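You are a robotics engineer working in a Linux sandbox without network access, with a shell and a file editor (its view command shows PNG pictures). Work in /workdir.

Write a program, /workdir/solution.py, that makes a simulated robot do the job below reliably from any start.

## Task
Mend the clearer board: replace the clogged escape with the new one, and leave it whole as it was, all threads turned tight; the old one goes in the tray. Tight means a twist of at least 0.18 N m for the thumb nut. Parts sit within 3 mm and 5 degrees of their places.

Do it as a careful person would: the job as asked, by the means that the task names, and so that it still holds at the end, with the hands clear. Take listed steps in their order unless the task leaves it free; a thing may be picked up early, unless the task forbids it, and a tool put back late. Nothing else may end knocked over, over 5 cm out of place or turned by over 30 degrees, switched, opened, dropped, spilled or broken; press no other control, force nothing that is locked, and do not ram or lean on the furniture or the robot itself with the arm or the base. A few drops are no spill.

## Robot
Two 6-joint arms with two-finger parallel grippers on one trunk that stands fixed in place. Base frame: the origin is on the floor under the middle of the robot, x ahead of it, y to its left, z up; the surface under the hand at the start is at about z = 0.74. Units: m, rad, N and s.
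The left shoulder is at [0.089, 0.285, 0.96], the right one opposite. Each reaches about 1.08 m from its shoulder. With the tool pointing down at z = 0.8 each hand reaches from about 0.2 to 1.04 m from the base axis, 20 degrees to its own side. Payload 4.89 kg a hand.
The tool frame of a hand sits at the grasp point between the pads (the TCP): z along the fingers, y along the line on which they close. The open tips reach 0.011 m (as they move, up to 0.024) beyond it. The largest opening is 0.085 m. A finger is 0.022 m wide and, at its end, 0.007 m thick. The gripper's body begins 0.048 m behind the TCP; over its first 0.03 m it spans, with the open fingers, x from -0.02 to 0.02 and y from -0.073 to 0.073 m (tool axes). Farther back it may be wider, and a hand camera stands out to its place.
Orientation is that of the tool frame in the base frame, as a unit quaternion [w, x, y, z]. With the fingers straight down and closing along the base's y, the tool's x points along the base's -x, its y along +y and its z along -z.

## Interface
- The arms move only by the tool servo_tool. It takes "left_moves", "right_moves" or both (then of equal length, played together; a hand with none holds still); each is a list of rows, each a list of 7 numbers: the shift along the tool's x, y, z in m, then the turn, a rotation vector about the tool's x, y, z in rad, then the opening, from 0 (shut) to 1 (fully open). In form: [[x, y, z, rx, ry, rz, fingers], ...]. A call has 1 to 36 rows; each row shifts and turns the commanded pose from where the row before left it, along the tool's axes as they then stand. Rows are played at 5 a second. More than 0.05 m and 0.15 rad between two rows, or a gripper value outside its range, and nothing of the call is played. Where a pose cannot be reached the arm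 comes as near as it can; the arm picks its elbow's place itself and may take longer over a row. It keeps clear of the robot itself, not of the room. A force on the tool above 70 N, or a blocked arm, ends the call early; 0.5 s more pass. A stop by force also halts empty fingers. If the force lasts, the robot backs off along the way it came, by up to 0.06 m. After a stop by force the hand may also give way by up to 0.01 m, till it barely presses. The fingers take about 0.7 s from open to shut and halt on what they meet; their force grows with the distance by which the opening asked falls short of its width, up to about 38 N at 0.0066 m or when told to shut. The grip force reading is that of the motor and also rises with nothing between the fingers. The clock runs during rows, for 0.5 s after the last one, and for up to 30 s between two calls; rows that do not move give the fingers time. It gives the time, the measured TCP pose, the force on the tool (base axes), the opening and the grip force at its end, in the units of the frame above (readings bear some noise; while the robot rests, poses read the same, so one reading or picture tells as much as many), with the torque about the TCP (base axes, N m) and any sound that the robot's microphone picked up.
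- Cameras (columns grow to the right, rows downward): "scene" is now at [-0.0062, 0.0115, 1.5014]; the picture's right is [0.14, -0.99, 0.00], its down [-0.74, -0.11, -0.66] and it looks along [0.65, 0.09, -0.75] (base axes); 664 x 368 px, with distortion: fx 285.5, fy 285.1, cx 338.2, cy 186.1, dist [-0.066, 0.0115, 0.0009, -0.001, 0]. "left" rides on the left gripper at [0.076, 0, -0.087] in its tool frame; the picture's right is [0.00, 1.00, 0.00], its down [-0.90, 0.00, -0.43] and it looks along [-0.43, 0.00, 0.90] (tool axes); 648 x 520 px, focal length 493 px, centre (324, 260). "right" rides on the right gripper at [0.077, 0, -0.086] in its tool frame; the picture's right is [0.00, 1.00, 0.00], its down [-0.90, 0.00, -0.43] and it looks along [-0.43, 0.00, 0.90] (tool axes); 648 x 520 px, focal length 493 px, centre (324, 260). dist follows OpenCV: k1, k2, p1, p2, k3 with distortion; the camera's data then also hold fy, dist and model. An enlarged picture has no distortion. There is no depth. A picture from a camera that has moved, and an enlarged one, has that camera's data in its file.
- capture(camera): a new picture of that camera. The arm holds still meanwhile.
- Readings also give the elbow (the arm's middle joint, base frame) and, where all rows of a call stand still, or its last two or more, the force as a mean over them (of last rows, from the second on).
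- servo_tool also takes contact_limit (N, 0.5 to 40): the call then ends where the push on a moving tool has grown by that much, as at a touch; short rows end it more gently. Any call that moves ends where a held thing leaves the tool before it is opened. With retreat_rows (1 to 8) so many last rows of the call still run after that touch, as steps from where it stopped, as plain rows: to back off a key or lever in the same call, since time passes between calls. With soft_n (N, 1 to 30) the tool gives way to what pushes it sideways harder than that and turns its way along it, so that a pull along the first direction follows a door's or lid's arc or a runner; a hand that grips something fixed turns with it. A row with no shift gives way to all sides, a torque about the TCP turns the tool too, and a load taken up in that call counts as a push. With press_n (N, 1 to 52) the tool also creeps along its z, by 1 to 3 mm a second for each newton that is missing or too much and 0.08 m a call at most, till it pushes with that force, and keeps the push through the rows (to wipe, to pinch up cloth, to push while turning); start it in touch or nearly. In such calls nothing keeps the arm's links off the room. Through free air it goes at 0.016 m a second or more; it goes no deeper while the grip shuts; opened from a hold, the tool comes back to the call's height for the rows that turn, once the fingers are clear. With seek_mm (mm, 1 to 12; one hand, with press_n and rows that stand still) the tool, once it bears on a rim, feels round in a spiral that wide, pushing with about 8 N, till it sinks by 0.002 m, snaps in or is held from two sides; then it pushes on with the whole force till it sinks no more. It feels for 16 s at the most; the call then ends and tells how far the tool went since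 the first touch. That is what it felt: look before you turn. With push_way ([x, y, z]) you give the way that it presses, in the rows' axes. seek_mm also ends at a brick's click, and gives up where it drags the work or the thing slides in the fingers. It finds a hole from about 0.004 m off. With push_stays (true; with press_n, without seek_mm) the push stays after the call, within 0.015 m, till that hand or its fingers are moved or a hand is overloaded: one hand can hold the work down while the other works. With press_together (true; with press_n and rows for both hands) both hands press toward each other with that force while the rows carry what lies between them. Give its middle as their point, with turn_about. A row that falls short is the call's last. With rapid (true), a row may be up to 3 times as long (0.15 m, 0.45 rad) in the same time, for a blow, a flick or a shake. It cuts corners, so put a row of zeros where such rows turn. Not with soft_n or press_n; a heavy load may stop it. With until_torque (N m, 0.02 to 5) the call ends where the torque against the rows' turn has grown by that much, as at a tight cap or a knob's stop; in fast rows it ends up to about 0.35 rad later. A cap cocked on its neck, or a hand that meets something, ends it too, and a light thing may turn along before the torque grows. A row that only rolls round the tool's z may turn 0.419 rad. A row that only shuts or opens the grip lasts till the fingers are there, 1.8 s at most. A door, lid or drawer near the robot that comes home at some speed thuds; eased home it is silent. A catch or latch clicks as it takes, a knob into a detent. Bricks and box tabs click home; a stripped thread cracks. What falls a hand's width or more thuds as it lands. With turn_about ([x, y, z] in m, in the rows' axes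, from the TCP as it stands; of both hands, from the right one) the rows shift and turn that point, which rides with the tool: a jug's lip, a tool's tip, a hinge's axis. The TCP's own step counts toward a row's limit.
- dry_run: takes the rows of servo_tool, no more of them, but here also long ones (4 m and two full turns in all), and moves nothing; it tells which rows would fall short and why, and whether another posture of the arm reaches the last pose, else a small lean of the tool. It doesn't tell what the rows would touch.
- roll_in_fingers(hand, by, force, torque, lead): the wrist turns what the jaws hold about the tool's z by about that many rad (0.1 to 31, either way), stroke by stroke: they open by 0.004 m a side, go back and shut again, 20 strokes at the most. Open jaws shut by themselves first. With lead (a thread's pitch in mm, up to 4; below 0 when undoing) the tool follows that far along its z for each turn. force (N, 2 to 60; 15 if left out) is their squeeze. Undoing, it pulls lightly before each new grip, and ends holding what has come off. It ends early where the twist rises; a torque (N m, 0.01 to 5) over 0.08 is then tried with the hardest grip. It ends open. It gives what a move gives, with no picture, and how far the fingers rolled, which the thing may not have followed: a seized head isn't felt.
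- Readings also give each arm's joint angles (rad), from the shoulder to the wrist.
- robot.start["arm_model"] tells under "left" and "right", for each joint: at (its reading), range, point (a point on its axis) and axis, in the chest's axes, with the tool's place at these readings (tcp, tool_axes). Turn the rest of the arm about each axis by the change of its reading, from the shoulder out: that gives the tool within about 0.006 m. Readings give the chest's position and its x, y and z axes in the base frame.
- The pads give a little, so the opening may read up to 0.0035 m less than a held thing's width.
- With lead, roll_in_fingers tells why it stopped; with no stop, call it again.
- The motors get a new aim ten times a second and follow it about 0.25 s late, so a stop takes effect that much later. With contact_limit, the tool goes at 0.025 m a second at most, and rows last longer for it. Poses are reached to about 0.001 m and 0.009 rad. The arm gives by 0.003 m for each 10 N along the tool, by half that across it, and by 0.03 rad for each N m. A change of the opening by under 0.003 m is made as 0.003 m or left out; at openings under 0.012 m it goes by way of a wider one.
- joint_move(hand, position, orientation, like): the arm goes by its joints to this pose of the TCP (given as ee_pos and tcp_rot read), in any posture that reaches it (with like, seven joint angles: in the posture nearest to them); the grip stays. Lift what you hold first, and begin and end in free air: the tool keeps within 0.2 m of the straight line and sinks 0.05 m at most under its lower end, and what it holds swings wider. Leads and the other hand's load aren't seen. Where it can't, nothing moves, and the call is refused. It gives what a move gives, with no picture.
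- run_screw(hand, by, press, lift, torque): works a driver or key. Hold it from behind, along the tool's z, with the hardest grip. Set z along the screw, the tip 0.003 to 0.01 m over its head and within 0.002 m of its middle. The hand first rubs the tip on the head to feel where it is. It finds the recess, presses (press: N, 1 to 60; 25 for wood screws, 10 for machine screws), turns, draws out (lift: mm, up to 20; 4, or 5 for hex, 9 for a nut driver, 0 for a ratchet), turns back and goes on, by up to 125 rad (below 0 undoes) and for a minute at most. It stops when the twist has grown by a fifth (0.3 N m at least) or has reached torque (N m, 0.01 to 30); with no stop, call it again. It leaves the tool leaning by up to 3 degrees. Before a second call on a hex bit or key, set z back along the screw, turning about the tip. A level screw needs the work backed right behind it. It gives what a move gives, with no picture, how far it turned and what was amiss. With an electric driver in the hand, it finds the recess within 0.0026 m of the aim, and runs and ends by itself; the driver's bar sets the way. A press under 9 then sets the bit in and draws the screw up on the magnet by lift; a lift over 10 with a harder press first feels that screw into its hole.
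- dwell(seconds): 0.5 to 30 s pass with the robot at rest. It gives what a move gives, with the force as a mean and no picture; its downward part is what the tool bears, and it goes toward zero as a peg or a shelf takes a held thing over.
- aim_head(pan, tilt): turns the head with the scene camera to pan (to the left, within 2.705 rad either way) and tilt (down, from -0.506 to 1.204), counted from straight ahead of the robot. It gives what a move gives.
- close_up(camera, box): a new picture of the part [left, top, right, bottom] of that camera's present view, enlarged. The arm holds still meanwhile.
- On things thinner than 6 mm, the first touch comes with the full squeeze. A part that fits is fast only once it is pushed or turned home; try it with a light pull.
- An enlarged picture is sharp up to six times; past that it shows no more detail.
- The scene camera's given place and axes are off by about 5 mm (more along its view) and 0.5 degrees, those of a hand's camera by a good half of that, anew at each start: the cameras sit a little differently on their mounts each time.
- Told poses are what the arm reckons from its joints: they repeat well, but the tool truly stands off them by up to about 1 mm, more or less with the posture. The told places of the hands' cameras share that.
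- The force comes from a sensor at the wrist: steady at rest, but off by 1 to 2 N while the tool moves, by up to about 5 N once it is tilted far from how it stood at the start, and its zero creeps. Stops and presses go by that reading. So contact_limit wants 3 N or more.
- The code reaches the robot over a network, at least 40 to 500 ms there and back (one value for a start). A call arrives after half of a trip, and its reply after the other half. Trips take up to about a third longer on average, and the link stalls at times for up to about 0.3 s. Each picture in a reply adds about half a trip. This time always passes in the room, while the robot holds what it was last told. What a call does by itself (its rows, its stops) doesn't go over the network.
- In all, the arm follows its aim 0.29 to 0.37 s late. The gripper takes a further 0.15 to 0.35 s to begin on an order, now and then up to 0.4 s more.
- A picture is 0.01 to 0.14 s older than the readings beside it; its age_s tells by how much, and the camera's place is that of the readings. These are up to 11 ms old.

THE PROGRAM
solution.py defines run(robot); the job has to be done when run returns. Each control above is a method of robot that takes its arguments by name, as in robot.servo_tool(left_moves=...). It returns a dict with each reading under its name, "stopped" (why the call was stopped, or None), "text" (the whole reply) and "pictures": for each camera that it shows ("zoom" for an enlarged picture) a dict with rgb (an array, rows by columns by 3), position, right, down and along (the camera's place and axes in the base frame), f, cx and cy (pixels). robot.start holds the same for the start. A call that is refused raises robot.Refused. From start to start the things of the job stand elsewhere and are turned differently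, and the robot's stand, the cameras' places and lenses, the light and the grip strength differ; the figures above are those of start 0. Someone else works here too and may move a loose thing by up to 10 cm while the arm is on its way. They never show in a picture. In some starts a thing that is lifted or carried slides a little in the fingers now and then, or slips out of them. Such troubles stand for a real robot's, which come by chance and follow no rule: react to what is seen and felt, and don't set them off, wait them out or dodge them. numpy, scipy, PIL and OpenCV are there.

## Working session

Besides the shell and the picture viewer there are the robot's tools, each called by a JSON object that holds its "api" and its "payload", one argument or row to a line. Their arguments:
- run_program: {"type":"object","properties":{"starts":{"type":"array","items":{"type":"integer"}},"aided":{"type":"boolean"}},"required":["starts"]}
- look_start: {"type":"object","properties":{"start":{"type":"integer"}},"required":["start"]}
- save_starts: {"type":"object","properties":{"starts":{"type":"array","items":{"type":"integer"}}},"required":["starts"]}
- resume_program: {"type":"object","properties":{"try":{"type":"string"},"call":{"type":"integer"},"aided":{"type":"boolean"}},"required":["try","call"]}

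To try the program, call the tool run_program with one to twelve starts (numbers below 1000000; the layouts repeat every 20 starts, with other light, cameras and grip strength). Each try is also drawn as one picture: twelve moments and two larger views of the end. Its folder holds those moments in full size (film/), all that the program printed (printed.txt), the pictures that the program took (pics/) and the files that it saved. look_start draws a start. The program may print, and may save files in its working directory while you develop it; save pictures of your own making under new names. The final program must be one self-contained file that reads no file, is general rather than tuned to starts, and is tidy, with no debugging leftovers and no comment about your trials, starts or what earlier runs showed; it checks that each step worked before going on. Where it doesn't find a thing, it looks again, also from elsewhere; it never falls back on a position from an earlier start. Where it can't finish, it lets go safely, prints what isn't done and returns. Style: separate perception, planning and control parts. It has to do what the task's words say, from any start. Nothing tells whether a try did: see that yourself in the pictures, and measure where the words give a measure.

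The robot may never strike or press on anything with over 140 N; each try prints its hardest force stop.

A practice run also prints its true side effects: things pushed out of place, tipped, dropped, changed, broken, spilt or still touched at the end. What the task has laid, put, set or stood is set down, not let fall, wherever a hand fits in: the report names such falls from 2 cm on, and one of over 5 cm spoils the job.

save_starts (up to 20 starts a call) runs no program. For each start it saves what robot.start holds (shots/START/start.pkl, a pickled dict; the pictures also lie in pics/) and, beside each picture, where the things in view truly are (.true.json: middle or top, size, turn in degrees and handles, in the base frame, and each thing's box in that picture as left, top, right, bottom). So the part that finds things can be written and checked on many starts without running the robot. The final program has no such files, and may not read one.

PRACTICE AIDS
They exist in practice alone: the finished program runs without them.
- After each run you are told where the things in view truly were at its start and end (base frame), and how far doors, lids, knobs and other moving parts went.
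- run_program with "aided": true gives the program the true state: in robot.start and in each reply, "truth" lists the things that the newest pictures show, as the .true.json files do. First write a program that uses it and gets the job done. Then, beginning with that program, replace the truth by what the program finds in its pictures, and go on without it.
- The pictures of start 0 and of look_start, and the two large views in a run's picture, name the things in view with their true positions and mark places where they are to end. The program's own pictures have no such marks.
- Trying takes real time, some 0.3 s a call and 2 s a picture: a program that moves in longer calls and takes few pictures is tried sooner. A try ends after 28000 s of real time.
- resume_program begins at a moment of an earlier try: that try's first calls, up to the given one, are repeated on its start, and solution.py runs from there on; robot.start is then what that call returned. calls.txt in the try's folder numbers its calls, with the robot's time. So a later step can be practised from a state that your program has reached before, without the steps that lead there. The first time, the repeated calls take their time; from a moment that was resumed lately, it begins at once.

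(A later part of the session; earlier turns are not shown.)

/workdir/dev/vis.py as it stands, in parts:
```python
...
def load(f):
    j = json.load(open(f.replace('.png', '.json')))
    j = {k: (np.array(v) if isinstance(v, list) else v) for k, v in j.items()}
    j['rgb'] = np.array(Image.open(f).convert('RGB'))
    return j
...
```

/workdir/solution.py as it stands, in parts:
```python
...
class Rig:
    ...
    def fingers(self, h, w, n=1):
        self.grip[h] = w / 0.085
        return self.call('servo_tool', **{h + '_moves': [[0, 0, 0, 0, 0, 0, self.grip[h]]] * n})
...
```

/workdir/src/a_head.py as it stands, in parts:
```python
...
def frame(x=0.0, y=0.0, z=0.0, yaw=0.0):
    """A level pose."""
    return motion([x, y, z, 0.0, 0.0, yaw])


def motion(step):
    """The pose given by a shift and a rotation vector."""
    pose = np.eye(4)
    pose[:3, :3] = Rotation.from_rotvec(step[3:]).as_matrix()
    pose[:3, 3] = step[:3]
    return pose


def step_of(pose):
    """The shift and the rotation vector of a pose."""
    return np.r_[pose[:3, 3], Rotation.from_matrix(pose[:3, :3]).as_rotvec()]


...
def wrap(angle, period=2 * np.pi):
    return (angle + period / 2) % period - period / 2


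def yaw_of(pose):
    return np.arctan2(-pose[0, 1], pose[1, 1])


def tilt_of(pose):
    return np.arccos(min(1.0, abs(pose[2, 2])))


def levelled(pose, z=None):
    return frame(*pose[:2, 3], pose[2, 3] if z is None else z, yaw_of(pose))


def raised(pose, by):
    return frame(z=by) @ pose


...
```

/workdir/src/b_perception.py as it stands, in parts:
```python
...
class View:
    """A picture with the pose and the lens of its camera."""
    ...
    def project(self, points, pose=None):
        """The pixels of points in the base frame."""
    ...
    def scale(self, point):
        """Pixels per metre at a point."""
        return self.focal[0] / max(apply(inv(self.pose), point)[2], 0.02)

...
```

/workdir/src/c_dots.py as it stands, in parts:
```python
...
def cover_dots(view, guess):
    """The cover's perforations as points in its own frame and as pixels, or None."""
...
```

```bash
cd /workdir && cat > src/d_parts.py <<'E'
def sight(view, part, guess, reach, turn=np.pi, free=LYING, others=()):
    """A part's pose in a view, within reach of a guess and apart from its likes, or None."""
    if part.perforated:
        pose = fit_dots(view, guess, free)
        if pose is not None:
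            return pose
    for pose, support in find_outline(view, part.edges, guess, reach, turn, free):
        if support >= part.support and all(gap(pose, other) > 0.015 for other in others):
            return pose
    return None


def sight_askew(view, part, guess, reach, turn=np.pi, others=()):
    """The same for a part that may lean or lie higher or lower than guessed."""
    for rise, pitch, roll in ((0, 0, 0), (0.005, 0, 0), (-0.005, 0, 0), (0, 0.12, 0), (0, -0.12, 0),
                              (0, 0, 0.2), (0, 0, -0.2), (0.01, 0, 0), (-0.01, 0, 0)):
        pose = sight(view, part, guess @ motion([0, 0, rise, roll, pitch, 0]), reach, turn, FREE, others)
        if pose is not None:
            return pose
    return None


E
cat > src/e_planning.py <<'E'
# ------------------------------------------------------------------ planning

TABLE = 0.74
FLOOR = TABLE + 0.014           # the board's floor, on which the escape lies
FRAME_TOP = FLOOR + 0.010
COVER_TOP = FLOOR + 0.018
STUD_TOP = FLOOR + 0.028
TRAY_FLOOR = TABLE + 0.004
TRAY_RIM = TABLE + 0.032
OVER_STUDS = STUD_TOP + 0.009   # the underside of a carried part: clear, yet low enough for a slip
OVER_RIMS = TRAY_RIM + 0.008
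HOVER = 0.84                    # the empty hand passes over all that lies on the board
CRUISE = 1.05                   # ... and over all that stands on the table
STUD_SPAN = 0.1
LEAD = 0.001 / (2 * np.pi)      # the thread's advance per radian
DOWN = np.diag([-1.0, 1.0, -1.0, 1.0])


class Thing:
    """Something to be found: its edges, how much of them must show, and where it was last seen."""

    perforated = False

    def __init__(self, name, edges, support, top):
        self.name, self.edges, self.support, self.top = name, edges, support, top
        self.pose = None


class Part(Thing):
    """A thing to be handled, with the way to grasp it and its place of rest on the board."""

    def __init__(self, name, edges, support, height, width, squeeze, grasp, rest, sight_line):
        super().__init__(name, edges, support, TABLE + height)
        self.height, self.width, self.squeeze = height, width, squeeze
        self.nominal = self.grasp = grasp @ DOWN
        self.rest = raised(rest, height)
        self.sight_line = sight_line
        self.perforated = edges is COVER_EDGES


def make_escape(name, support):
    return Part(name, ESCAPE_EDGES, support, height=0.016, width=0.052, squeeze=0.047,
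                grasp=frame(z=0.007), rest=frame(-0.11, 0.045), sight_line=0.01)


def make_cover():
    return Part("cover", COVER_EDGES, 0.6, height=0.002, width=0.012, squeeze=0.0,
                grasp=frame(z=0.027, yaw=np.pi / 2), rest=frame(0.11, 0.06), sight_line=0.035)


def make_nut(name, along):
    return Part(name, NUT_EDGES, 0.6, height=0.015, width=0.0255, squeeze=0.019,
                grasp=frame(z=0.012), rest=frame(along, -0.062), sight_line=0.022)


def turned_for(part, pose, heading):
    """Among a symmetric part's equal poses, the one whose grasp points nearest to a heading."""
    turn = heading - yaw_of(pose @ part.grasp)
    return pose @ frame(yaw=turn - wrap(turn, part.edges.period) if part.edges.period else turn)


def viewpoint(target, height, heading):
    """The tool's pose, so high over a target, that shows it clear of the fingers."""
    return frame(*target[:3, 3], heading) @ frame(0.045 - 0.36 * height, 0, height) @ DOWN


def calibration_poses(cover, heading):
    """Views of the cover that shift, turn and lean enough to tell how a camera is mounted."""
    middle = frame(*cover[:3, 3], heading)
    steps = ([0, 0.06, 0.15, 0, 0, 0], [0, -0.06, 0.15, 0, 0, 0], [0, 0, 0.08, 0, 0, 1.2],
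             [0, 0, 0.08, 0, 0, -1.2], [0, -0.027, 0.075, 0.35, 0, 0], [0, 0.027, 0.075, -0.35, 0, 0],
             [-0.027, 0, 0.075, 0, -0.35, 0], [0.02, 0, 0.06, 0, 0, 0])
    return [middle @ motion(step) @ DOWN for step in steps]


def empty_route(start, target, shoulder):
    """Up, across and down; a long way leads over everything, within the arm's reach."""
    height = max(start[2, 3], target[2, 3], CRUISE if gap(start, target) > 0.25 else HOVER)
    route = [raised(pose, height - pose[2, 3]) for pose in (start, target)]
    for pose in route if height >= CRUISE else ():
        out = pose[:2, 3] - shoulder
        pose[:2, 3] = shoulder + out * min(1.0, 0.85 / norm(out))
    return route + [target]


def studs_of(board):
    return [board @ frame(along, 0, STUD_TOP - FLOOR) for along in (STUD_SPAN / 2, -STUD_SPAN / 2)]


def board_from(left_stud, right_stud):
    """The board's pose: the middle of its floor, with x toward the left stud."""
    a, b = left_stud[:2, 3], right_stud[:2, 3]
    return frame(*(a + b) / 2, FLOOR, np.arctan2(*(a - b)[::-1]))


def board_like(pose):
    """The board's pose from that of something that lies along it, about its middle."""
    return frame(*pose[:2, 3], FLOOR, np.pi / 2 + wrap(yaw_of(pose) - np.pi / 2, np.pi))


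def on_board(board, pose):
    x, y = np.abs((inv(board) @ pose)[:2, 3])
    return x < 0.21 and y < 0.095


def loaded_route(board, part, start, target):
    """A carried part's poses from over its start to over its target; it leaves and enters by the board's ends."""
    def over(pose):
        return levelled(pose, (OVER_STUDS if on_board(board, pose) else OVER_RIMS) + part.height)

    if on_board(board, start) == on_board(board, target):
        return [over(start), over(target)]
    inner, outer = (start, target) if on_board(board, start) else (target, start)
    side = np.sign((inv(board) @ outer)[0, 3])
    gates = [frame(*(board @ frame(side * along))[:3, 3], yaw_of(inner)) for along in (0.15, 0.3)]
    route = [over(pose) for pose in (inner, *gates, outer)]
    return route if inner is start else route[::-1]


E
cat > src/f_control.py <<'E'
# ------------------------------------------------------------------- control


class Setback(Exception):
    """A step went wrong in a way that another attempt may put right."""


class Unfinished(Exception):
    """The job cannot be completed."""


def zoomed(robot, camera, view, point, half):
    """An enlarged picture that reaches half to either side of a point."""
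    wide = np.clip(half * view.scale(point), view.size[0] / 12, view.size[0] / 2)
    corner = wide * view.size / view.size[0]
    middle = np.clip(view.project(point), corner, view.size - corner)
    box = [int(round(v)) for v in (*(middle - corner), *(middle + corner))]
    return robot.close_up(camera=camera, box=box)["pictures"]["zoom"]


class Head:
    """The scene camera."""

    def __init__(self, robot):
        self.robot = robot

    def search(self, thing, others=()):
        """A thing's rough pose anywhere on the table, or None."""
        for pan in (0.0, 0.45, -0.45):
            self.robot.aim_head(pan=pan, tilt=0.88)
            whole = View(self.robot.capture(camera="scene")["pictures"]["scene"])
            for rough, _ in find_outline(whole, thing.edges, frame(0.6, 0, thing.top), 0.65, count=6)[:3]:
                near = View(zoomed(self.robot, "scene", whole, rough[:3, 3], 2.2 * thing.edges.radius))
                pose = sight(near, thing, rough, 0.05, others=others)
                if pose is not None:
                    return pose
        return None


class Hand:
    """One arm with its gripper and camera."""

    FULL = 0.085
    SWING = 2.85    # how far the wrist is turned either way

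    def __init__(self, robot, side):
        self.robot, self.side = robot, side
        self.sign = 1 if side == "left" else -1
        self.mount = np.eye(4)      # the camera's true pose in its told one
        self.height_error = 0.0     # taken off the told heights
        self.load = None
        self.read(robot.start)
        self.aim, self.opening = self.pose, min(self.width, self.FULL)
        self.picture = robot.start["pictures"][side]
        self.camera = inv(self.pose) @ View(self.picture).told
        self.shoulder = np.array(robot.start["arm_model"][side]["point"][0][:2])
        self.home = frame(0.5, 0.6 * self.sign, CRUISE) @ DOWN

    def read(self, reply):
        w, x, y, z = reply[self.side + "_tcp_rot"]
        told = motion(np.r_[reply[self.side + "_ee_pos"], Rotation.from_quat([x, y, z, w]).as_rotvec()])
        self.pose = raised(told, -self.height_error)
        self.width = reply[self.side + "_grip_width"]
        self.lift = reply[self.side + "_ft_force"][2]
        self.twist = reply[self.side + "_ft_torque"][2]
        joints = self.sign * np.array(reply[self.side + "_joint angles"])
        self.wound = joints[-1]     # grows as the tool turns anticlockwise, seen from above
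        self.bearing = joints[0]

    @property
    def heading(self):
        """The tool's yaw, counted on past half a turn."""
        rough = self.wound - self.bearing
        return rough + wrap(yaw_of(self.aim) - rough)

    def set_level(self, error):
        self.height_error += error
        self.pose, self.aim = raised(self.pose, -error), raised(self.aim, -error)

    def play(self, steps, **options):
        """Play steps of the tool. Tells whether they were cut short."""
        for first in range(0, len(steps), 36):
            part = steps[first:first + 36]
            rows = [[*map(float, step), self.opening / self.FULL] for step in part]
            reply = self.robot.servo_tool(**{self.side + "_moves": rows}, **options)
            self.read(reply)
            if reply["stopped"] or "press_n" in options:
                self.aim = self.pose
                return bool(reply["stopped"])
            for step in part:
                self.aim = self.aim @ motion(step)
        return False

    def steps_through(self, poses, pace, turn):
        """Steps in straight lines through poses; the tool never turns by way of the back."""
        steps, start, heading = [], self.aim, self.heading
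        for end in poses:
            swing = yaw_of(end) - heading
            upright = frame(yaw=-heading) @ start
            lean = step_of(inv(upright) @ frame(yaw=-yaw_of(end)) @ end)[3:]
            shift = end[:3, 3] - start[:3, 3]
            count = int(max(norm(shift) / pace, (abs(swing) + norm(lean)) / turn)) + 1
            origin = start[:3, 3]
            for share in np.arange(1, count + 1) / count:
                pose = frame(yaw=heading + share * swing) @ upright @ motion(np.r_[0, 0, 0, share * lean])
                pose[:3, 3] = origin + share * shift
                steps.append(step_of(inv(start) @ pose))
                start = pose
            steps.append(np.zeros(6))
            heading += swing
        return steps

    def move(self, *poses, pace=0.045, exact=True):
        """Go through poses in free air."""
        stopped = self.play(self.steps_through(poses, pace, 0.14))
        self.check_load()
        miss = step_of(inv(self.aim) @ self.pose)
        small = norm(miss[:3]) < 0.002 and norm(miss[3:]) < 0.02
        self.aim = self.aim @ motion(0.3 * miss) if small else self.pose
        if stopped or (exact and norm(self.pose[:3, 3] - poses[-1][:3, 3]) > 0.01):
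            raise Setback(f"the {self.side} hand did not get where it was sent")

    def travel(self, target, exact=True):
        self.move(*empty_route(self.aim, target, self.shoulder), exact=exact)

    def rise(self, by):
        self.move(raised(self.aim, by), pace=0.01)

    def feel_to(self, target, limit=4.0, pace=0.002):
        """Go slowly toward a pose. Tells whether something was touched on the way."""
        touched = self.play(self.steps_through([target], pace, 0.05), contact_limit=limit)
        self.check_load()
        return touched

    def roll(self, angle, lead=0.0, pace=0.41, **options):
        """Turn about the tool's axis, anticlockwise from above, rising by lead for each radian."""
        count = int(abs(angle) / pace) + 1
        return self.play([np.array([0, 0, -lead, 0, 0, -1]) * angle / count] * count, **options)

    def rest(self):
        self.play([np.zeros(6)] * 3)

    def set_fingers(self, opening):
        if opening != self.opening:
            self.opening = opening
            self.play([np.zeros(6)])

    def close_on(self, part, opening=None):
        self.set_fingers(part.squeeze if opening is None else opening)
        self.load = part
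        self.check_load()

    def let_go(self):
        part, self.load = self.load, None
        self.set_fingers(part.width + 0.012)

    def check_load(self):
        part = self.load
        if part is not None and not -0.003 < self.width - part.width < 0.003:
            self.load, part.pose = None, self.pose @ inv(part.grasp)
            raise Setback(f"the {part.name} is not between the fingers")

    def look(self, point=None, half=None):
        """A view from the hand's camera, enlarged round a point if one is given."""
        if point is None:
            picture = self.robot.capture(camera=self.side)["pictures"][self.side]
        else:
            expected = View(self.picture)
            expected.pose = self.pose @ self.camera @ self.mount
            picture = zoomed(self.robot, self.side, expected, point, half)
        return View({**picture, "position": picture["position"] - np.array([0, 0, self.height_error])},
                    self.mount)


E
cat > src/g_job.py <<'E'
# ------------------------------------------------------------------- the job

ATTEMPTS = 6
TIGHT = 0.27        # N m; a margin over the 0.18 asked for


class Job:
    """The steps of the repair."""

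    def __init__(self, robot):
        self.head = Head(robot)
        self.left, self.right = Hand(robot, "left"), Hand(robot, "right")
        self.outer_frame = Thing("board", BOARD_EDGES, 0.6, FRAME_TOP)
        self.tray = Thing("tray", TRAY_EDGES, 0.55, TRAY_RIM)
        self.old, self.new = make_escape("clogged escape", 0.45), make_escape("new escape", 0.55)
        self.cover = make_cover()
        self.nuts = [make_nut("left nut", 0.06), make_nut("right nut", -0.06)]
        self.board = None

    def steps(self):
        return [("finding the things", self.survey),
                ("undoing the left nut", lambda: self.take_off_nut(0)),
                ("undoing the right nut", lambda: self.take_off_nut(1)),
                ("taking off the cover", self.take_off_cover),
                ("putting the clogged escape in the tray", self.scrap_old),
                ("fitting the new escape", lambda: self.fit(self.new, FLOOR)),
                ("fitting the cover", lambda: self.fit(self.cover, FLOOR + self.new.height)),
                ("tightening the left nut", lambda: self.fit_nut(0)),
                ("tightening the right nut", lambda: self.fit_nut(1))]

    @property
    def ahead(self):
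        """The heading across the board, away from the robot."""
        return yaw_of(self.board) - np.pi / 2

    def persist(self, hand, action):
        """Do something until it has worked, tidying up after each setback."""
        for _ in range(ATTEMPTS):
            try:
                self.free_hand(hand)
                return action()
            except Setback as setback:
                print("Setback:", setback)
        raise Unfinished("too many setbacks")

    # ---- finding

    def survey(self):
        for hand in (self.left, self.right):
            hand.travel(hand.home)
        for thing in (self.outer_frame, self.new, self.tray):
            thing.pose = self.head.search(thing)
            if thing.pose is None:
                raise Unfinished(f"the {thing.name} is nowhere to be seen")
        self.board = board_like(self.outer_frame.pose)
        self.persist(self.right, lambda: self.calibrate(self.right))
        self.right.travel(self.right.home)
        self.persist(self.left, lambda: self.calibrate(self.left))

    def calibrate(self, hand):
        """Learn how a hand's camera sits, from the perforations of the fixed cover."""
        self.cover.pose = levelled(self.board, COVER_TOP)
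        cover = self.locate(hand, self.cover, self.ahead, 0.15)
        self.board, sightings = board_like(cover), []
        for pose in calibration_poses(cover, self.ahead):
            hand.move(pose, exact=False)
            view = hand.look()
            dots = cover_dots(view, cover)
            if dots is not None:
                sightings.append((view, *dots))
        if len(sightings) < 6:
            raise Setback("the cover's perforations do not show")
        mount, cover, misfit = fit_mount(sightings, levelled(cover, COVER_TOP))
        if misfit > 1.0:
            raise Setback("the views of the cover disagree")
        hand.mount = mount
        hand.set_level(cover[2, 3] - COVER_TOP)
        self.board = board_like(cover)

    def likes_of(self, thing):
        """Where the things are that could be mistaken for this one."""
        return [other.pose for other in (self.old, self.new, *self.nuts)
                if other is not thing and other.edges is thing.edges and other.pose is not None]

    def locate(self, hand, thing, heading, height):
        """Bring the hand over a thing and tell its pose as seen from there."""
        others = self.likes_of(thing)
        for _ in range(4):
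            expected = thing.pose
            facing = heading
            if isinstance(thing, Part):
                facing = yaw_of(turned_for(thing, expected, heading) @ thing.grasp)
            hand.travel(viewpoint(expected, height, facing), exact=False)
            view = hand.look()
            pose = sight(view, thing, expected, 0.04, others=others)
            if pose is None and isinstance(thing, Part):
                pose = sight_askew(view, thing, expected, 0.04, others=others)
            if pose is None:
                thing.pose = self.search(hand, thing, others)
                continue
            thing.pose = pose
            if gap(pose, expected) < 0.025 and (not thing.edges.period or
                                                abs(wrap(yaw_of(pose) - yaw_of(expected), np.pi)) < 0.3):
                return pose
        raise Setback(f"the {thing.name} is not where it seemed to be")

    def search(self, hand, thing, others):
        """Look for a thing from higher up round its last place, then with the head."""
        last = thing.pose
        levels = [thing.top, thing.top + FLOOR - TABLE, thing.top + COVER_TOP - TABLE]
        for x, y in ((0, 0), (-0.1, 0), (0.1, 0), (0, 0.15), (0, -0.15)):
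            middle = frame(x, y) @ last
            hand.travel(viewpoint(middle, CRUISE - middle[2, 3], 0.0), exact=False)
            view = hand.look()
            for z in levels:
                pose = sight(view, thing, levelled(middle, z), 0.18, others=others)
                if pose is not None:
                    return pose
        hand.travel(hand.home)
        pose = self.head.search(thing, others)
        if pose is None:
            raise Unfinished(f"the {thing.name} is nowhere to be seen")
        return pose

    def find_stud(self, hand, expected):
        view = hand.look(expected[:3, 3], 0.016)
        for pose, support in find_outline(view, STUD_EDGES, expected, 0.009):
            if support > 0.75:
                return pose
        raise Setback("a stud is not where the board was last seen")

    def find_studs(self, hand, part, target, which=(0, 1)):
        """Measure the board anew by its studs, looking past the held part."""
        tool = levelled(target, OVER_STUDS + part.height) @ part.grasp
        studs = studs_of(self.board)
        for index in which:
            behind = (inv(frame(*tool[:3, 3], yaw_of(tool))) @ studs[index])[0, 3] + part.sight_line
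            hand.move(frame(*behind * np.array([np.cos(yaw_of(tool)), np.sin(yaw_of(tool))])) @ tool, pace=0.025)
            shift = self.find_stud(hand, studs[index])[:2, 3] - studs[index][:2, 3]
            for later in [index] if index == which[-1] and len(which) > 1 else (0, 1):
                studs[later] = frame(*shift) @ studs[later]
        if abs(gap(*studs) - STUD_SPAN) > 0.001:
            raise Setback("the studs were not seen at their true distance")
        self.board = board_from(*studs)

    def check_grasp(self, hand):
        """Measure how the held part sits in the fingers."""
        part = hand.load
        expected = hand.pose @ inv(part.grasp)
        view = hand.look()
        if part.edges.period:
            pose = sight_askew(view, part, expected, 0.015, 0.1)
        else:
            pose = sight(view, part, expected, 0.012)
        if pose is None:
            raise Setback(f"the {part.name} is not seen in the fingers")
        part.grasp = inv(pose) @ hand.pose

    # ---- handling

    def reach_round(self, hand, part, heading):
        """Put the open fingers round a part."""
        part.grasp = part.nominal
        hand.set_fingers(min(part.width + 0.03, hand.FULL) if hand.opening < part.width + 0.012 else hand.opening)
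        pose = turned_for(part, self.locate(hand, part, heading, part.grasp[2, 3] + 0.05), heading)
        hand.set_fingers(part.width + 0.014)
        hand.move(raised(pose @ part.grasp, 0.03))
        if hand.feel_to(pose @ part.grasp, pace=0.004) and hand.pose[2, 3] > (pose @ part.grasp)[2, 3] + 0.004:
            raise Setback(f"the fingers met something beside the {part.name}")
        part.pose = pose

    def pick(self, hand, part, heading):
        self.reach_round(hand, part, heading)
        hand.close_on(part)
        self.lift(hand)

    def lift(self, hand):
        part = hand.load
        pose = hand.pose @ inv(part.grasp)
        hand.rise((OVER_STUDS if on_board(self.board, pose) else OVER_RIMS) + part.height - pose[2, 3])
        self.check_grasp(hand)

    def carry(self, hand, target):
        """Bring the held part over a place."""
        part = hand.load
        for pose in loaded_route(self.board, part, hand.aim @ inv(part.grasp), target):
            hand.move(pose @ part.grasp, pace=0.025)
        self.check_grasp(hand)

    def lower(self, hand, target):
        """Lower the held part toward a pose until it bears. Tells how far above it that was."""
        part = hand.load
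        goal = target @ part.grasp
        hand.move(raised(goal, hand.aim[2, 3] - goal[2, 3]))
        hand.feel_to(raised(goal, -0.006), pace=0.0015)
        return hand.pose[2, 3] - goal[2, 3]

    def release(self, hand):
        part = hand.load
        part.pose = hand.pose @ inv(part.grasp)
        hand.let_go()
        hand.rise(0.03)

    def lay_aside(self, hand):
        """Set the held part down at its place of rest on the board's floor."""
        part = hand.load
        heading = self.ahead - hand.sign * np.pi / 2 if part.edges is ESCAPE_EDGES else self.ahead
        target = turned_for(part, self.board @ part.rest, heading)
        self.carry(hand, target)
        self.lower(hand, target)
        self.release(hand)

    def free_hand(self, hand):
        """After a setback: set down what is still held and get the fingers clear."""
        part = hand.load
        if part is not None:
            pose = hand.pose @ inv(part.grasp)
            hand.rise(max(0.0, OVER_STUDS + part.height - pose[2, 3]))
            target = turned_for(part, self.board @ part.rest, hand.heading)
            for pose in loaded_route(self.board, part, hand.aim @ inv(part.grasp), target):
                hand.move(pose @ part.grasp, pace=0.025)
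            self.lower(hand, target)
            self.release(hand)

    # ---- taking apart

    def take_off_nut(self, index):
        hand, nut = self.left, self.nuts[index]
        nut.pose = levelled(studs_of(self.board)[index], COVER_TOP + nut.height)

        def attempt():
            self.reach_round(hand, nut, self.ahead)
            if gap(nut.pose, studs_of(self.board)[index]) < 0.008:
                self.unscrew(hand, nut)
            else:
                hand.close_on(nut)
            self.lift(hand)
            self.lay_aside(hand)

        self.persist(hand, attempt)

    def unscrew(self, hand, nut):
        """Undo a nut stroke by stroke, until it comes away."""
        for _ in range(14):
            hand.roll(-hand.SWING - hand.wound)
            hand.close_on(nut)
            hand.roll(hand.SWING - hand.wound, LEAD)
            if not self.held_by_thread(hand):
                return
            hand.let_go()
        raise Unfinished(f"the {nut.name} does not come off")

    def held_by_thread(self, hand):
        """Pull lightly at the held nut; if it is fast, come back."""
        start, slack = hand.aim, self.slack(hand)
        for _ in range(2):
            hand.play([np.array([0, 0, -0.0025, 0, 0, 0])] + [np.zeros(6)] * 3)
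            if hand.lift < slack - 3.0:
                hand.play([step_of(inv(hand.aim) @ start)])
                return True
        return False

    def slack(self, hand):
        return self.zero

    def take_off_cover(self):
        hand = self.left
        self.cover.pose = levelled(self.board, COVER_TOP)

        def attempt():
            self.reach_round(hand, self.cover, self.ahead)
            if gap(self.cover.pose, self.board) < 0.01:
                self.board = board_like(self.cover.pose)
            hand.close_on(self.cover)
            self.lift(hand)
            self.lay_aside(hand)

        self.persist(hand, attempt)
        hand.travel(hand.home)

    def scrap_old(self):
        hand, old = self.right, self.old
        old.pose = levelled(self.board, FLOOR + old.height)

        def attempt():
            hand.set_fingers(hand.FULL)
            heading = wrap(yaw_of(self.tray.pose), np.pi) + np.pi / 2
            self.locate(hand, self.tray, heading, 0.18)
            self.pick(hand, old, self.ahead + np.pi / 2)
            target = turned_for(old, levelled(self.tray.pose, TRAY_FLOOR + old.height), np.pi / 4)
            self.carry(hand, target)
            if abs(self.lower(hand, target)) > 0.0025:
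                raise Setback("the tray's floor was not felt")
            self.release(hand)

        self.persist(hand, attempt)
        hand.travel(hand.home)

    # ---- putting together

    def fit(self, part, underside):
        """Slide the new escape or the cover down over both studs."""
        hand = self.left
        lengthwise = part is self.new

        def seat():
            heading = self.ahead - np.pi / 2 if lengthwise else self.ahead
            return turned_for(part, levelled(self.board, underside + part.height), heading)

        def attempt():
            self.pick(hand, part, -np.pi / 4 if lengthwise else self.ahead)
            self.carry(hand, seat())
            for _ in range(3):
                self.find_studs(hand, part, seat())
                self.check_grasp(hand)
                if abs(self.lower(hand, seat())) < 0.002:
                    break
                self.lift(hand)
            else:
                raise Setback(f"the {part.name} does not slide over the studs")
            self.release(hand)
            if gap(self.locate(hand, part, hand.heading, 0.08), self.board) > 0.003:
                raise Setback(f"the {part.name} does not sit in its place")

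        self.persist(hand, attempt)

    def fit_nut(self, index):
        hand, nut = self.left, self.nuts[index]

        def over_stud():
            pose = raised(studs_of(self.board)[index], nut.height)
            return turned_for(nut, pose, min(hand.SWING - 0.15 - hand.bearing, 2.9))

        def attempt():
            self.pick(hand, nut, self.ahead)
            self.carry(hand, over_stud())
            for _ in range(3):
                self.find_studs(hand, nut, over_stud(), [index])
                self.check_grasp(hand)
                self.lower(hand, over_stud())
                hand.roll(-hand.SWING - hand.wound, pace=0.3, press_n=4)
                if self.held_by_thread(hand):
                    break
                self.lift(hand)
            else:
                raise Setback(f"the {nut.name} does not take the thread")

        self.persist(hand, attempt)
        self.run_down(hand, nut)
        self.tighten(hand, nut)
        self.release(hand)

    def run_down(self, hand, nut):
        """Turn a started nut until it bears on the cover, keeping some of the wrist's turn in hand."""
        for _ in range(16):
            hand.let_go()
            hand.play([np.array([0, 0, hand.aim[2, 3] - (COVER_TOP + nut.height + 0.0145), 0, 0, 0])])
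            hand.roll(hand.SWING - hand.wound)
            self.idle_twist = hand.twist
            hand.close_on(nut)
            while hand.wound > -1.2:
                hand.roll(-1.3 - hand.wound, LEAD, pace=0.3, until_torque=0.1)
                if hand.twist - self.idle_twist > 0.07:
                    return
        raise Unfinished(f"the {nut.name} does not come down on the cover")

    def tighten(self, hand, nut):
        hand.close_on(nut, 0.0)
        while hand.twist - self.idle_twist < TIGHT:
            if hand.wound < -hand.SWING:
                raise Unfinished(f"the {nut.name} does not get tight")
            hand.roll(-0.08)
            hand.rest()

    def finish(self):
        for hand in (self.left, self.right):
            hand.travel(hand.home)


def run(robot):
    job = Job(robot)
    job.zero = job.left.lift
    steps = job.steps()
    try:
        while steps:
            print(steps[0][0])
            steps[0][1]()
            steps.pop(0)
    except (Unfinished, Setback, robot.Refused) as trouble:
        print(f"Stopped, as {trouble}. Not done: {', '.join(name for name, _ in steps)}.")
    job.finish()
E
cat > dev/wrap.py <<'E'


# ---- development logging
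import pickle, sys, traceback, builtins
np.set_printoptions(precision=2, suppress=True, linewidth=200)
_LOG = []; _TXT = []; _N = [0]
def dbg(*a): _TXT.append(f'[{_N[0]}] ' + ' '.join(str(x) for x in a))
def print(*a): dbg('>>>', *a); builtins.print(f'[{_N[0]}]', *a)
def _p(T): return None if T is None else '(%.1f %.1f %.1f | %.1f tilt %.1f)' % (*T[:3, 3] * 1e3, np.degrees(yaw_of(T)), np.degrees(tilt_of(T)))
class _Spy:
    def __init__(self, robot): self._r = robot; self.start = robot.start; self.Refused = robot.Refused
    def __getattr__(self, name):
        def call(**kw):
            r = getattr(self._r, name)(**kw); _N[0] += 1
            _LOG.append((_N[0], name, kw, {k: v for k, v in r.items() if k != 'pictures'}))
            h = 'left' if 'left_moves' in kw else 'right' if 'right_moves' in kw else None
            if h:
                rows = np.array(kw[h + '_moves'])
                extra = [l for l in r['text'].split('\n') if not l.startswith(('left', 'right', 'chest', 'head', 'time_s', 'stopped in'))]
                dbg('  ', h[0], 't%.0f' % r['time_s'], len(rows), 'rows', {k: v for k, v in kw.items() if 'moves' not in k} or '', np.array(r[h + '_ee_pos']) * 1e3, 'j7', r[h + '_joint angles'][-1], 'F', r[h + '_ft_force'], 'Tz', r[h + '_ft_torque'][2], 'w', r[h + '_grip_width'], r[h + '_grasp_force'], (r['stopped'] or '')[:120], extra or '')
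            elif 'truth' in r and name != 'aim_head':
                dbg('  ', name, kw.get('camera'), [(t['name'][:5], t['centre'], t['yaw'], t.get('tilt')) for t in r['truth'] if 'centre' in t and t['name'][:4] not in ('leaf', 'clay')])
            return r
        return call
_fo = find_outline
_names = {id(v): k for k, v in list(globals().items()) if isinstance(v, Outline)}
def find_outline(view, outline, plane, reach, *a, **k):
    r = _fo(view, outline, plane, reach, *a, **k)
    _LOG.append((_N[0], 'find', dict(pose=view.pose, outline=_names[id(outline)], plane=plane, reach=reach, a=a, k=k), r))
    dbg('  find', _names[id(outline)], _p(plane), [round(float(q), 2) for _, q in r], _p(r[0][0]) if r else None)
    return r
_fd = fit_dots
def fit_dots(view, guess, *a):
    r = _fd(view, guess, *a); dbg('  dots', _p(r)); return r
_fm = fit_mount
def fit_mount(s, c):
    r = _fm(s, c); dbg('mount', len(s), step_of(r[0]) * 1e3, _p(r[1]), 'rms %.2f' % r[2]); return r
def _trace(cls, name, after):
    f = getattr(cls, name)
    def g(self, *a, **k):
        r = f(self, *a, **k); dbg(name, after(self, r, *a)); return r
    setattr(cls, name, g)
_trace(Job, 'check_grasp', lambda s, r, h, *a: (h.load.name, step_of(inv(h.load.grasp) @ h.load.nominal) * [1e3, 1e3, 1e3, 57.3, 57.3, 57.3]))
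_trace(Job, 'lower', lambda s, r, h, *a: (h.load.name, round(float(r) * 1e3, 1)))
_trace(Job, 'find_studs', lambda s, r, *a: _p(s.board))
_run = run
def run(robot):
    try: _run(_Spy(robot))
    except Exception: builtins.print(traceback.format_exc()[-700:]); dbg(traceback.format_exc())
    open('dbg.txt', 'w').write('\n'.join(_TXT)); pickle.dump(_LOG, open('log.pkl', 'wb'))
E
cat > dev/build.sh <<'E'
#!/bin/sh
cd /workdir; cat src/[a-y]_*.py > solution.py; [ "$1" = final ] || cat dev/wrap.py >> solution.py; python3 -c "exec(open('solution.py').read())" && wc -l solution.py
E
chmod +x dev/build.sh; dev/build.sh
```

```text
1113 solution.py
```

{"api": "run_program", "payload": {
  "starts": [0,3,14],
  "aided": true
}}

```text
start 0: the program ran to its end; ended at 361 s after 181 calls; force stops 0; side effects: cb nut0 is still touched; picture: runs/013_start0/film.png
truly, at the start (base frame, m): clearer board middle [0.672, 0.137, 0.761], turned -74.0 degrees; new escape middle [0.768, 0.486, 0.748], turned 28.0 degrees; perforated cover middle [0.672, 0.137, 0.778], turned -74.0 degrees; thumb nut middle [0.659, 0.185, 0.78], turned -74.0 degrees; thumb nut middle [0.685, 0.089, 0.78], turned -74.0 degrees; clogged escape middle [0.672, 0.137, 0.762], turned -74.0 degrees; tray top [0.83, -0.271, 0.744], turned -110.0 degrees; tray middle [0.83, -0.271, 0.756], turned -110.0 degrees
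truly, at the end (base frame, m): clearer board middle [0.674, 0.137, 0.761], turned -74.0 degrees; new escape middle [0.768, 0.486, 0.748], turned 28.0 degrees; perforated cover middle [0.674, 0.137, 0.778], turned -74.0 degrees; thumb nut middle [0.504, 0.6, 1.022], turned -104.0 degrees; thumb nut middle [0.688, 0.088, 0.78], turned -74.0 degrees; clogged escape middle [0.674, 0.137, 0.762], turned -74.0 degrees; tray top [0.83, -0.271, 0.744], turned -110.0 degrees; separator middle [0.725, -0.761, 0.792], turned 0.0 degrees; separator middle [0.725, -0.796, 0.792], turned 0.0 degrees; separator middle [0.725, -0.829, 0.792], turned 0.0 degrees; comb section middle [0.569, -0.942, 0.794], turned -92.0 degrees
[0] finding the things
[53] undoing the left nut
[104] Setback: the left nut is not seen in the fingers
[119] Setback: the left nut is not seen in the fingers
[134] Setback: the left nut is not seen in the fingers
[149] Setback: the left nut is not seen in the fingers
[164] Setback: the left nut is not seen in the fingers
[179] Setback: the left nut is not seen in the fingers
[179] Stopped, as too many setbacks. Not done: undoing the left nut, undoing the right nut, taking off the cover, putting the clogged escape in the tray, fitting the new escape, fitting the cover, tightening the left nut, tightening the right nut.

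start 3: the program ran to its end; ended at 528 s after 303 calls; force stops 0; side effects: cb nut1 is still touched; picture: runs/013_start3/film.png
truly, at the start (base frame, m): clearer board middle [0.422, 0.051, 0.761], turned -90.0 degrees; new escape middle [0.59, 0.446, 0.748], turned -25.0 degrees; perforated cover middle [0.422, 0.051, 0.778], turned -90.0 degrees; thumb nut middle [0.422, 0.101, 0.78], turned -90.0 degrees; thumb nut middle [0.422, 0.001, 0.78], turned -90.0 degrees; clogged escape middle [0.422, 0.051, 0.762], turned -90.0 degrees; tray top [0.606, -0.273, 0.744], turned -98.0 degrees; tray middle [0.606, -0.273, 0.756], turned -98.0 degrees; leaflet middle [0.843, 0.062, 0.873], turned -77.0 degrees; clay plant pot middle [0.9, -0.39, 0.81], turned -98.0 degrees
truly, at the end (base frame, m): clearer board middle [0.425, 0.051, 0.761], turned -90.0 degrees; new escape middle [0.59, 0.446, 0.748], turned -25.0 degrees; perforated cover middle [0.425, 0.051, 0.778], turned -90.0 degrees; thumb nut middle [0.486, 0.112, 0.762], turned 36.0 degrees; thumb nut middle [0.498, 0.599, 1.03], turned 38.0 degrees; clogged escape middle [0.425, 0.051, 0.762], turned -90.0 degrees; tray top [0.606, -0.273, 0.744], turned -98.0 degrees; separator middle [0.525, -0.761, 0.792], turned 0.0 degrees; separator middle [0.525, -0.796, 0.792], turned 0.0 degrees; separator middle [0.525, -0.829, 0.792], turned 0.0 degrees; comb section middle [0.615, -0.942, 0.794], turned -88.0 degrees
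[0] finding the things
[48] undoing the left nut
[96] Setback: the left nut is not seen in the fingers
[111] Setback: the left nut is not seen in the fingers
[126] Setback: the left nut is not seen in the fingers
[141] Setback: the left nut is not seen in the fingers
[156] Setback: the left nut is not seen in the fingers
[178] undoing the right nut
[226] Setback: the right nut is not seen in the fingers
[241] Setback: the right nut is not seen in the fingers
[256] Setback: the right nut is not seen in the fingers
[271] Setback: the right nut is not seen in the fingers
[286] Setback: the right nut is not seen in the fingers
[301] Setback: the right nut is not seen in the fingers
[301] Stopped, as too many setbacks. Not done: undoing the right nut, taking off the cover, putting the clogged escape in the tray, fitting the new escape, fitting the cover, tightening the left nut, tightening the right nut.

start 14: the program ran to its end; ended at 433 s after 222 calls; force stops 0; side effects: none; picture: runs/013_start14/film.png
truly, at the start (base frame, m): clearer board middle [0.763, 0.132, 0.761], turned -98.0 degrees; new escape middle [0.662, 0.443, 0.748], turned -12.0 degrees; perforated cover middle [0.763, 0.132, 0.778], turned -98.0 degrees; thumb nut middle [0.77, 0.182, 0.78], turned -98.0 degrees; thumb nut middle [0.756, 0.083, 0.78], turned -98.0 degrees; clogged escape middle [0.763, 0.132, 0.762], turned -98.0 degrees; tray top [0.671, -0.233, 0.744], turned -84.0 degrees; tray middle [0.671, -0.233, 0.756], turned -84.0 degrees
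truly, at the end (base frame, m): clearer board middle [0.756, 0.132, 0.761], turned -98.0 degrees; new escape middle [0.662, 0.443, 0.748], turned -12.0 degrees; perforated cover middle [0.756, 0.133, 0.778], turned -98.0 degrees; thumb nut middle [0.828, 0.184, 0.762], turned 34.0 degrees; thumb nut middle [0.823, 0.063, 0.762], turned -74.0 degrees; clogged escape middle [0.756, 0.133, 0.762], turned -98.0 degrees; tray top [0.671, -0.233, 0.744], turned -84.0 degrees; separator middle [0.725, -0.711, 0.792], turned 0.0 degrees; separator middle [0.725, -0.746, 0.792], turned 0.0 degrees; separator middle [0.725, -0.779, 0.792], turned 0.0 degrees; comb section middle [0.569, -0.892, 0.794], turned -92.0 degrees; comb section middle [0.651, -0.892, 0.794], turned -87.0 degrees
[0] finding the things
[48] undoing the left nut
[96] Setback: the left nut is not seen in the fingers
[111] Setback: the left nut is not seen in the fingers
[133] undoing the right nut
[180] Setback: the right nut is not between the fingers
[192] Setback: the right nut is not between the fingers
[199] Setback: the right nut is not between the fingers
[208] Setback: the right nut is not seen in the fingers
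[213] Setback: the right nut is not between the fingers
[220] Setback: the right nut is not between the fingers
[220] Stopped, as too many setbacks. Not done: undoing the right nut, taking off the cover, putting the clogged escape in the tray, fitting the new escape, fitting the cover, tightening the left nut, tightening the right nut.
```

```bash
cd /workdir; grep -v "capture\|close_up" runs/013_start0/dbg.txt | cut -c1-190 | sed -n '1,14p;28,32p;46,72p;105,132p'; grep -h mount runs/013*/dbg.txt
```

```text
[0] >>> finding the things
[1]    l t3 10 rows  [ 499.6  599.7 1049.9] j7 -0.672 F [0.2, -0.2, -0.6] Tz 0.0 w 0.0853 0.1  
[2]    r t7 17 rows  [ 499.9 -599.7 1049.5] j7 -0.674 F [0.2, -0.4, 0.4] Tz 0.0 w 0.0853 0.0  
[4]   find BOARD_EDGES (600.0 0.0 764.0 | -0.0 tilt 0.0) [0.99, 0.99, 0.87, 0.79, 0.63, 0.62] (673.8 136.5 764.0 | -74.5 tilt 0.0)
[5]   find BOARD_EDGES (673.8 136.5 764.0 | -74.5 tilt 0.0) [1.0, 0.84, 0.82, 0.81] (674.0 136.7 764.0 | -74.6 tilt 0.0)
[7]   find ESCAPE_EDGES (600.0 0.0 756.0 | -0.0 tilt 0.0) [0.66, 0.65, 0.63, 0.62, 0.6, 0.59] (772.7 484.2 756.0 | 27.9 tilt 0.0)
[8]   find ESCAPE_EDGES (772.7 484.2 756.0 | 27.9 tilt 0.0) [0.99, 0.99, 0.44, 0.39] (771.9 486.7 756.0 | 28.5 tilt 0.0)
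[10]   find TRAY_EDGES (600.0 0.0 772.0 | -0.0 tilt 0.0) [0.58, 0.55, 0.38, 0.33, 0.31, 0.31] (711.1 -26.8 772.0 | 15.6 tilt 0.0)
[11]   find TRAY_EDGES (711.1 -26.8 772.0 | 15.6 tilt 0.0) [0.55, 0.5, 0.41, 0.35] (686.5 -13.4 772.0 | 15.6 tilt 0.0)
[12]   find TRAY_EDGES (714.0 56.9 772.0 | -74.7 tilt 0.0) [0.52, 0.45, 0.34, 0.34] (716.1 51.9 772.0 | -74.6 tilt 0.0)
[13]   find TRAY_EDGES (313.7 -318.8 772.0 | -37.3 tilt 0.0) [0.34, 0.31, 0.28, 0.23] (311.6 -320.2 772.0 | -39.3 tilt 0.0)
[15]   find TRAY_EDGES (600.0 0.0 772.0 | -0.0 tilt 0.0) [0.75, 0.56, 0.53, 0.34, 0.34, 0.3] (834.9 -269.5 772.0 | -20.8 tilt 0.0)
[16]   find TRAY_EDGES (834.9 -269.5 772.0 | -20.8 tilt 0.0) [0.61, 0.58, 0.55, 0.39] (830.1 -266.3 772.0 | -20.3 tilt 0.0)
[17]    r t38 24 rows  [665.6 134.7 921.9] j7 0.311 F [1.1, -0.5, 0.0] Tz 0.01 w 0.0853 0.1  
[38]    l t76 3 rows  [655.4 195.6 922.4] j7 0.421 F [-0.4, -0.2, -1.0] Tz 0.0 w 0.0853 0.0  
[40]    l t79 4 rows  [687.2  79.7 922.2] j7 0.579 F [0.2, 0.4, -0.6] Tz 0.0 w 0.0853 0.0  
[42]    l t82 10 rows  [671.4 138.2 852.2] j7 1.702 F [0.4, 0.3, -0.6] Tz 0.01 w 0.0853 0.0  
[44]    l t88 19 rows  [671.3 138.  851.8] j7 -0.698 F [-0.3, 0.0, -1.0] Tz 0.0 w 0.0853 0.1  
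[46]    l t92 13 rows  [678.5 111.6 847.3] j7 0.668 F [-0.1, -0.6, -0.9] Tz 0.0 w 0.0853 0.0  
[62]    l t120 4 rows  [660.6 184.8 802.5] j7 2.848 F [0.2, 0.6, -5.1] Tz -0.01 w 0.0256 29.3  
[63]    l t121 1 rows  [660.6 185.1 801.5] j7 2.847 F [-0.4, 1.2, -0.5] Tz -0.03 w 0.0256 29.2  
[64]    l t122 1 rows  [660.7 185.  801.5] j7 2.847 F [0.3, 0.8, -0.7] Tz -0.01 w 0.0376 0.1  
[65]    l t126 14 rows  [660.8 184.8 801.7] j7 -2.845 F [-0.2, 0.0, -0.6] Tz 0.01 w 0.0376 0.1  
[66]    l t128 1 rows  [660.8 185.2 801.8] j7 -2.843 F [-0.5, 0.2, -0.1] Tz 0.01 w 0.0256 33.6  
[67]    l t132 14 rows  [661.4 185.2 802.6] j7 2.847 F [2.4, -0.1, -1.0] Tz -0.02 w 0.0256 33.3  
[68]    l t133 4 rows  [660.8 185.1 803.4] j7 2.843 F [-0.1, 0.2, -7.5] Tz -0.01 w 0.0256 33.1  
[69]    l t134 1 rows  [660.8 185.  802.7] j7 2.843 F [-1.1, 0.3, -2.2] Tz -0.01 w 0.0256 33.0  
[70]    l t136 1 rows  [660.9 185.1 802.8] j7 2.841 F [0.1, 0.3, 0.2] Tz 0.01 w 0.0376 0.0  
[71]    l t140 14 rows  [660.9 184.7 802.9] j7 -2.845 F [0.2, 0.5, -0.2] Tz 0.01 w 0.0376 0.0  
[72]    l t142 1 rows  [661.  185.1 802.9] j7 -2.843 F [0.4, 0.3, 0.0] Tz 0.0 w 0.026 36.8  
[73]    l t146 14 rows  [660.7 185.2 803.7] j7 2.85 F [1.4, 1.5, -2.6] Tz -0.02 w 0.026 37.3  
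[74]    l t148 4 rows  [660.6 185.1 804.7] j7 2.85 F [0.3, 0.1, -6.1] Tz -0.01 w 0.026 36.6  
[75]    l t149 1 rows  [660.6 185.  803.8] j7 2.848 F [-0.5, 0.0, -3.0] Tz -0.02 w 0.026 37.1  
[76]    l t150 1 rows  [660.4 184.8 805.1] j7 2.848 F [0.3, 0.2, -0.6] Tz 0.0 w 0.038 0.1  
[77]    l t154 14 rows  [660.3 184.5 804.8] j7 -2.854 F [0.3, 0.4, -0.7] Tz 0.01 w 0.038 0.0  
[78]    l t156 1 rows  [660.4 184.9 805. ] j7 -2.852 F [0.3, 0.4, -0.4] Tz 0.01 w 0.026 37.1  
[79]    l t160 14 rows  [661.3 184.7 805.7] j7 2.852 F [2.6, -1.5, -0.7] Tz -0.02 w 0.026 37.3  
[80]    l t162 4 rows  [660.4 184.8 806.6] j7 2.85 F [0.1, 0.0, -6.5] Tz 0.05 w 0.026 36.5  
[81]    l t163 1 rows  [660.8 184.9 805.7] j7 2.848 F [-0.2, 0.6, -1.8] Tz 0.02 w 0.026 36.7  
[82]    l t165 1 rows  [660.8 184.8 805.7] j7 2.857 F [0.3, 0.2, -0.7] Tz 0.01 w 0.038 0.1  
[83]    l t168 14 rows  [660.7 184.9 805.7] j7 -2.855 F [0.6, -0.4, -0.5] Tz 0.02 w 0.038 0.0  
[84]    l t171 1 rows  [660.7 185.2 805.9] j7 -2.854 F [0.4, -0.2, -0.4] Tz 0.02 w 0.026 29.9  
[85]    l t174 14 rows  [661.1 184.4 806.9] j7 2.854 F [2.7, -1.2, -0.7] Tz -0.03 w 0.026 30.0  
[86]    l t176 4 rows  [660.7 184.9 807.7] j7 2.852 F [-0.2, 0.9, -6.8] Tz 0.04 w 0.026 29.7  
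[87]    l t177 1 rows  [660.8 184.8 806.7] j7 2.85 F [-0.5, 0.0, -2.3] Tz 0.02 w 0.026 29.3  
[88]    l t179 1 rows  [660.8 184.8 806.8] j7 2.85 F [0.2, -0.3, -0.4] Tz 0.01 w 0.038 0.0  
[118]    l t242 5 rows  [720.4 213.  819. ] j7 0.386 F [0.2, 0.1, -0.9] Tz 0.01 w 0.0252 29.9  
[119]   find NUT_EDGES (720.4 213.0 806.2 | 15.7 tilt 0.2) [0.44, 0.44, 0.43, 0.31] (720.2 212.4 806.2 | 15.7 tilt 0.2)
[119] >>> Setback: the left nut is not seen in the fingers
[120]    l t244 2 rows  [720.4 213.  819. ] j7 0.386 F [0.0, -0.1, -1.1] Tz 0.02 w 0.0252 30.2  
[121]    l t245 2 rows  [720.4 213.  819. ] j7 0.386 F [-0.3, 0.2, -1.1] Tz 0.02 w 0.0252 29.7  
[122]    l t246 2 rows  [718.  211.5 819. ] j7 0.386 F [-0.1, 0.7, -0.6] Tz 0.01 w 0.0252 29.0  
[123]    l t248 2 rows  [718.  211.5 818.9] j7 0.386 F [0.0, 0.6, -0.8] Tz 0.01 w 0.0252 28.5  
[124]    l t254 30 rows {'contact_limit': 4.0} [717.4 211.3 785.4] j7 0.386 F [0.4, 0.0, 0.6] Tz 0.03 w 0.0252 29.6 stopped in row 25 (left hand): the force on the tool changed by as much as
[124] lower ('left nut', 3.6)
[125]    l t256 1 rows  [717.4 211.3 785.4] j7 0.386 F [0.0, -0.3, -0.2] Tz 0.02 w 0.0372 0.1  
[126]    l t258 5 rows  [717.6 211.5 815.4] j7 0.387 F [-0.2, -0.6, -0.9] Tz 0.0 w 0.0372 0.1  
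[127]    l t260 6 rows  [739.  217.1 835.6] j7 0.365 F [-0.7, -0.1, 0.2] Tz 0.02 w 0.0372 0.2  
[128]   find NUT_EDGES (717.3 211.3 772.6 | 15.7 tilt 0.3) [0.54, 0.47, 0.33, 0.31] (718.0 210.9 772.6 | 15.7 tilt 0.3)
[128]   find NUT_EDGES (717.3 211.3 772.6 | 15.7 tilt 0.3) [0.76, 0.39, 0.33, 0.31] (716.5 210.8 776.9 | 16.2 tilt 9.1)
[129]    l t262 1 rows  [738.9 217.1 835.7] j7 0.365 F [-0.9, -0.1, -0.1] Tz 0.03 w 0.0404 0.1  
[130]    l t264 3 rows  [717.6 212.7 819.5] j7 0.325 F [0.9, 0.2, 0.1] Tz 0.02 w 0.0404 0.0  
[131]    l t266 9 rows {'contact_limit': 4.0} [717.4 212.2 789.1] j7 0.325 F [-0.1, 0.3, -0.5] Tz 0.03 w 0.0404 0.1  
[132]    l t269 1 rows  [717.5 212.2 789.2] j7 0.325 F [0.1, 0.4, -0.2] Tz 0.03 w 0.0252 29.9  
[133]    l t270 4 rows  [717.7 211.7 818.8] j7 0.325 F [0.8, 0.4, -0.6] Tz 0.01 w 0.0252 29.8  
[134]   find NUT_EDGES (716.5 210.3 806.1 | 15.5 tilt 8.8) [0.5, 0.49, 0.44, 0.42] (715.4 209.4 806.3 | 15.5 tilt 8.8)
[134] >>> Setback: the left nut is not seen in the fingers
[135]    l t272 2 rows  [717.7 211.7 818.7] j7 0.325 F [0.5, 0.2, -1.0] Tz 0.01 w 0.0252 30.0  
[136]    l t274 3 rows  [716.  210.6 818.7] j7 0.384 F [0.0, -0.5, -1.2] Tz 0.01 w 0.0252 29.7  
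[137]    l t275 2 rows  [717.1 210.8 818.5] j7 0.386 F [0.4, -0.4, -0.9] Tz 0.01 w 0.0252 29.6  
[138]    l t277 2 rows  [717.1 210.8 818.5] j7 0.386 F [0.4, -0.1, -0.8] Tz 0.01 w 0.0252 29.5  
[139]    l t282 30 rows {'contact_limit': 4.0} [717.5 210.8 790.2] j7 0.386 F [0.1, -0.4, 0.6] Tz 0.02 w 0.0252 29.7 stopped in row 22 (left hand): the force on the tool changed by as much a
[139] lower ('left nut', 8.4)
[140]    l t284 1 rows  [717.5 210.8 790.2] j7 0.386 F [0.0, -0.1, -0.4] Tz 0.02 w 0.0376 0.2  
[34] mount 8 [-2.28  4.31 -5.23 -0.77 -5.6  -4.63] (672.7 134.9 772.1 | 105.6 tilt 0.0) rms 0.26
[53] mount 8 [-0.9   1.56  4.82  0.49 -4.85  0.99] (673.6 136.7 772.8 | 105.5 tilt 0.0) rms 0.33
[29] mount 8 [ 0.98 -0.66 -2.48  2.08  3.03  1.72] (761.6 131.3 772.7 | 82.3 tilt 0.0) rms 0.40
[48] mount 8 [-0.64 -0.38 -5.22 -2.42  1.77  2.6 ] (763.0 131.0 773.3 | 82.1 tilt 0.0) rms 0.34
[29] mount 8 [ 0.2   1.22  0.83 -1.97 -0.69  1.53] (423.4 49.2 772.7 | 89.6 tilt 0.0) rms 0.26
[48] mount 8 [-1.28  0.82  2.24 -3.64  1.15  3.04] (423.7 50.6 772.7 | 89.7 tilt 0.0) rms 0.33
```

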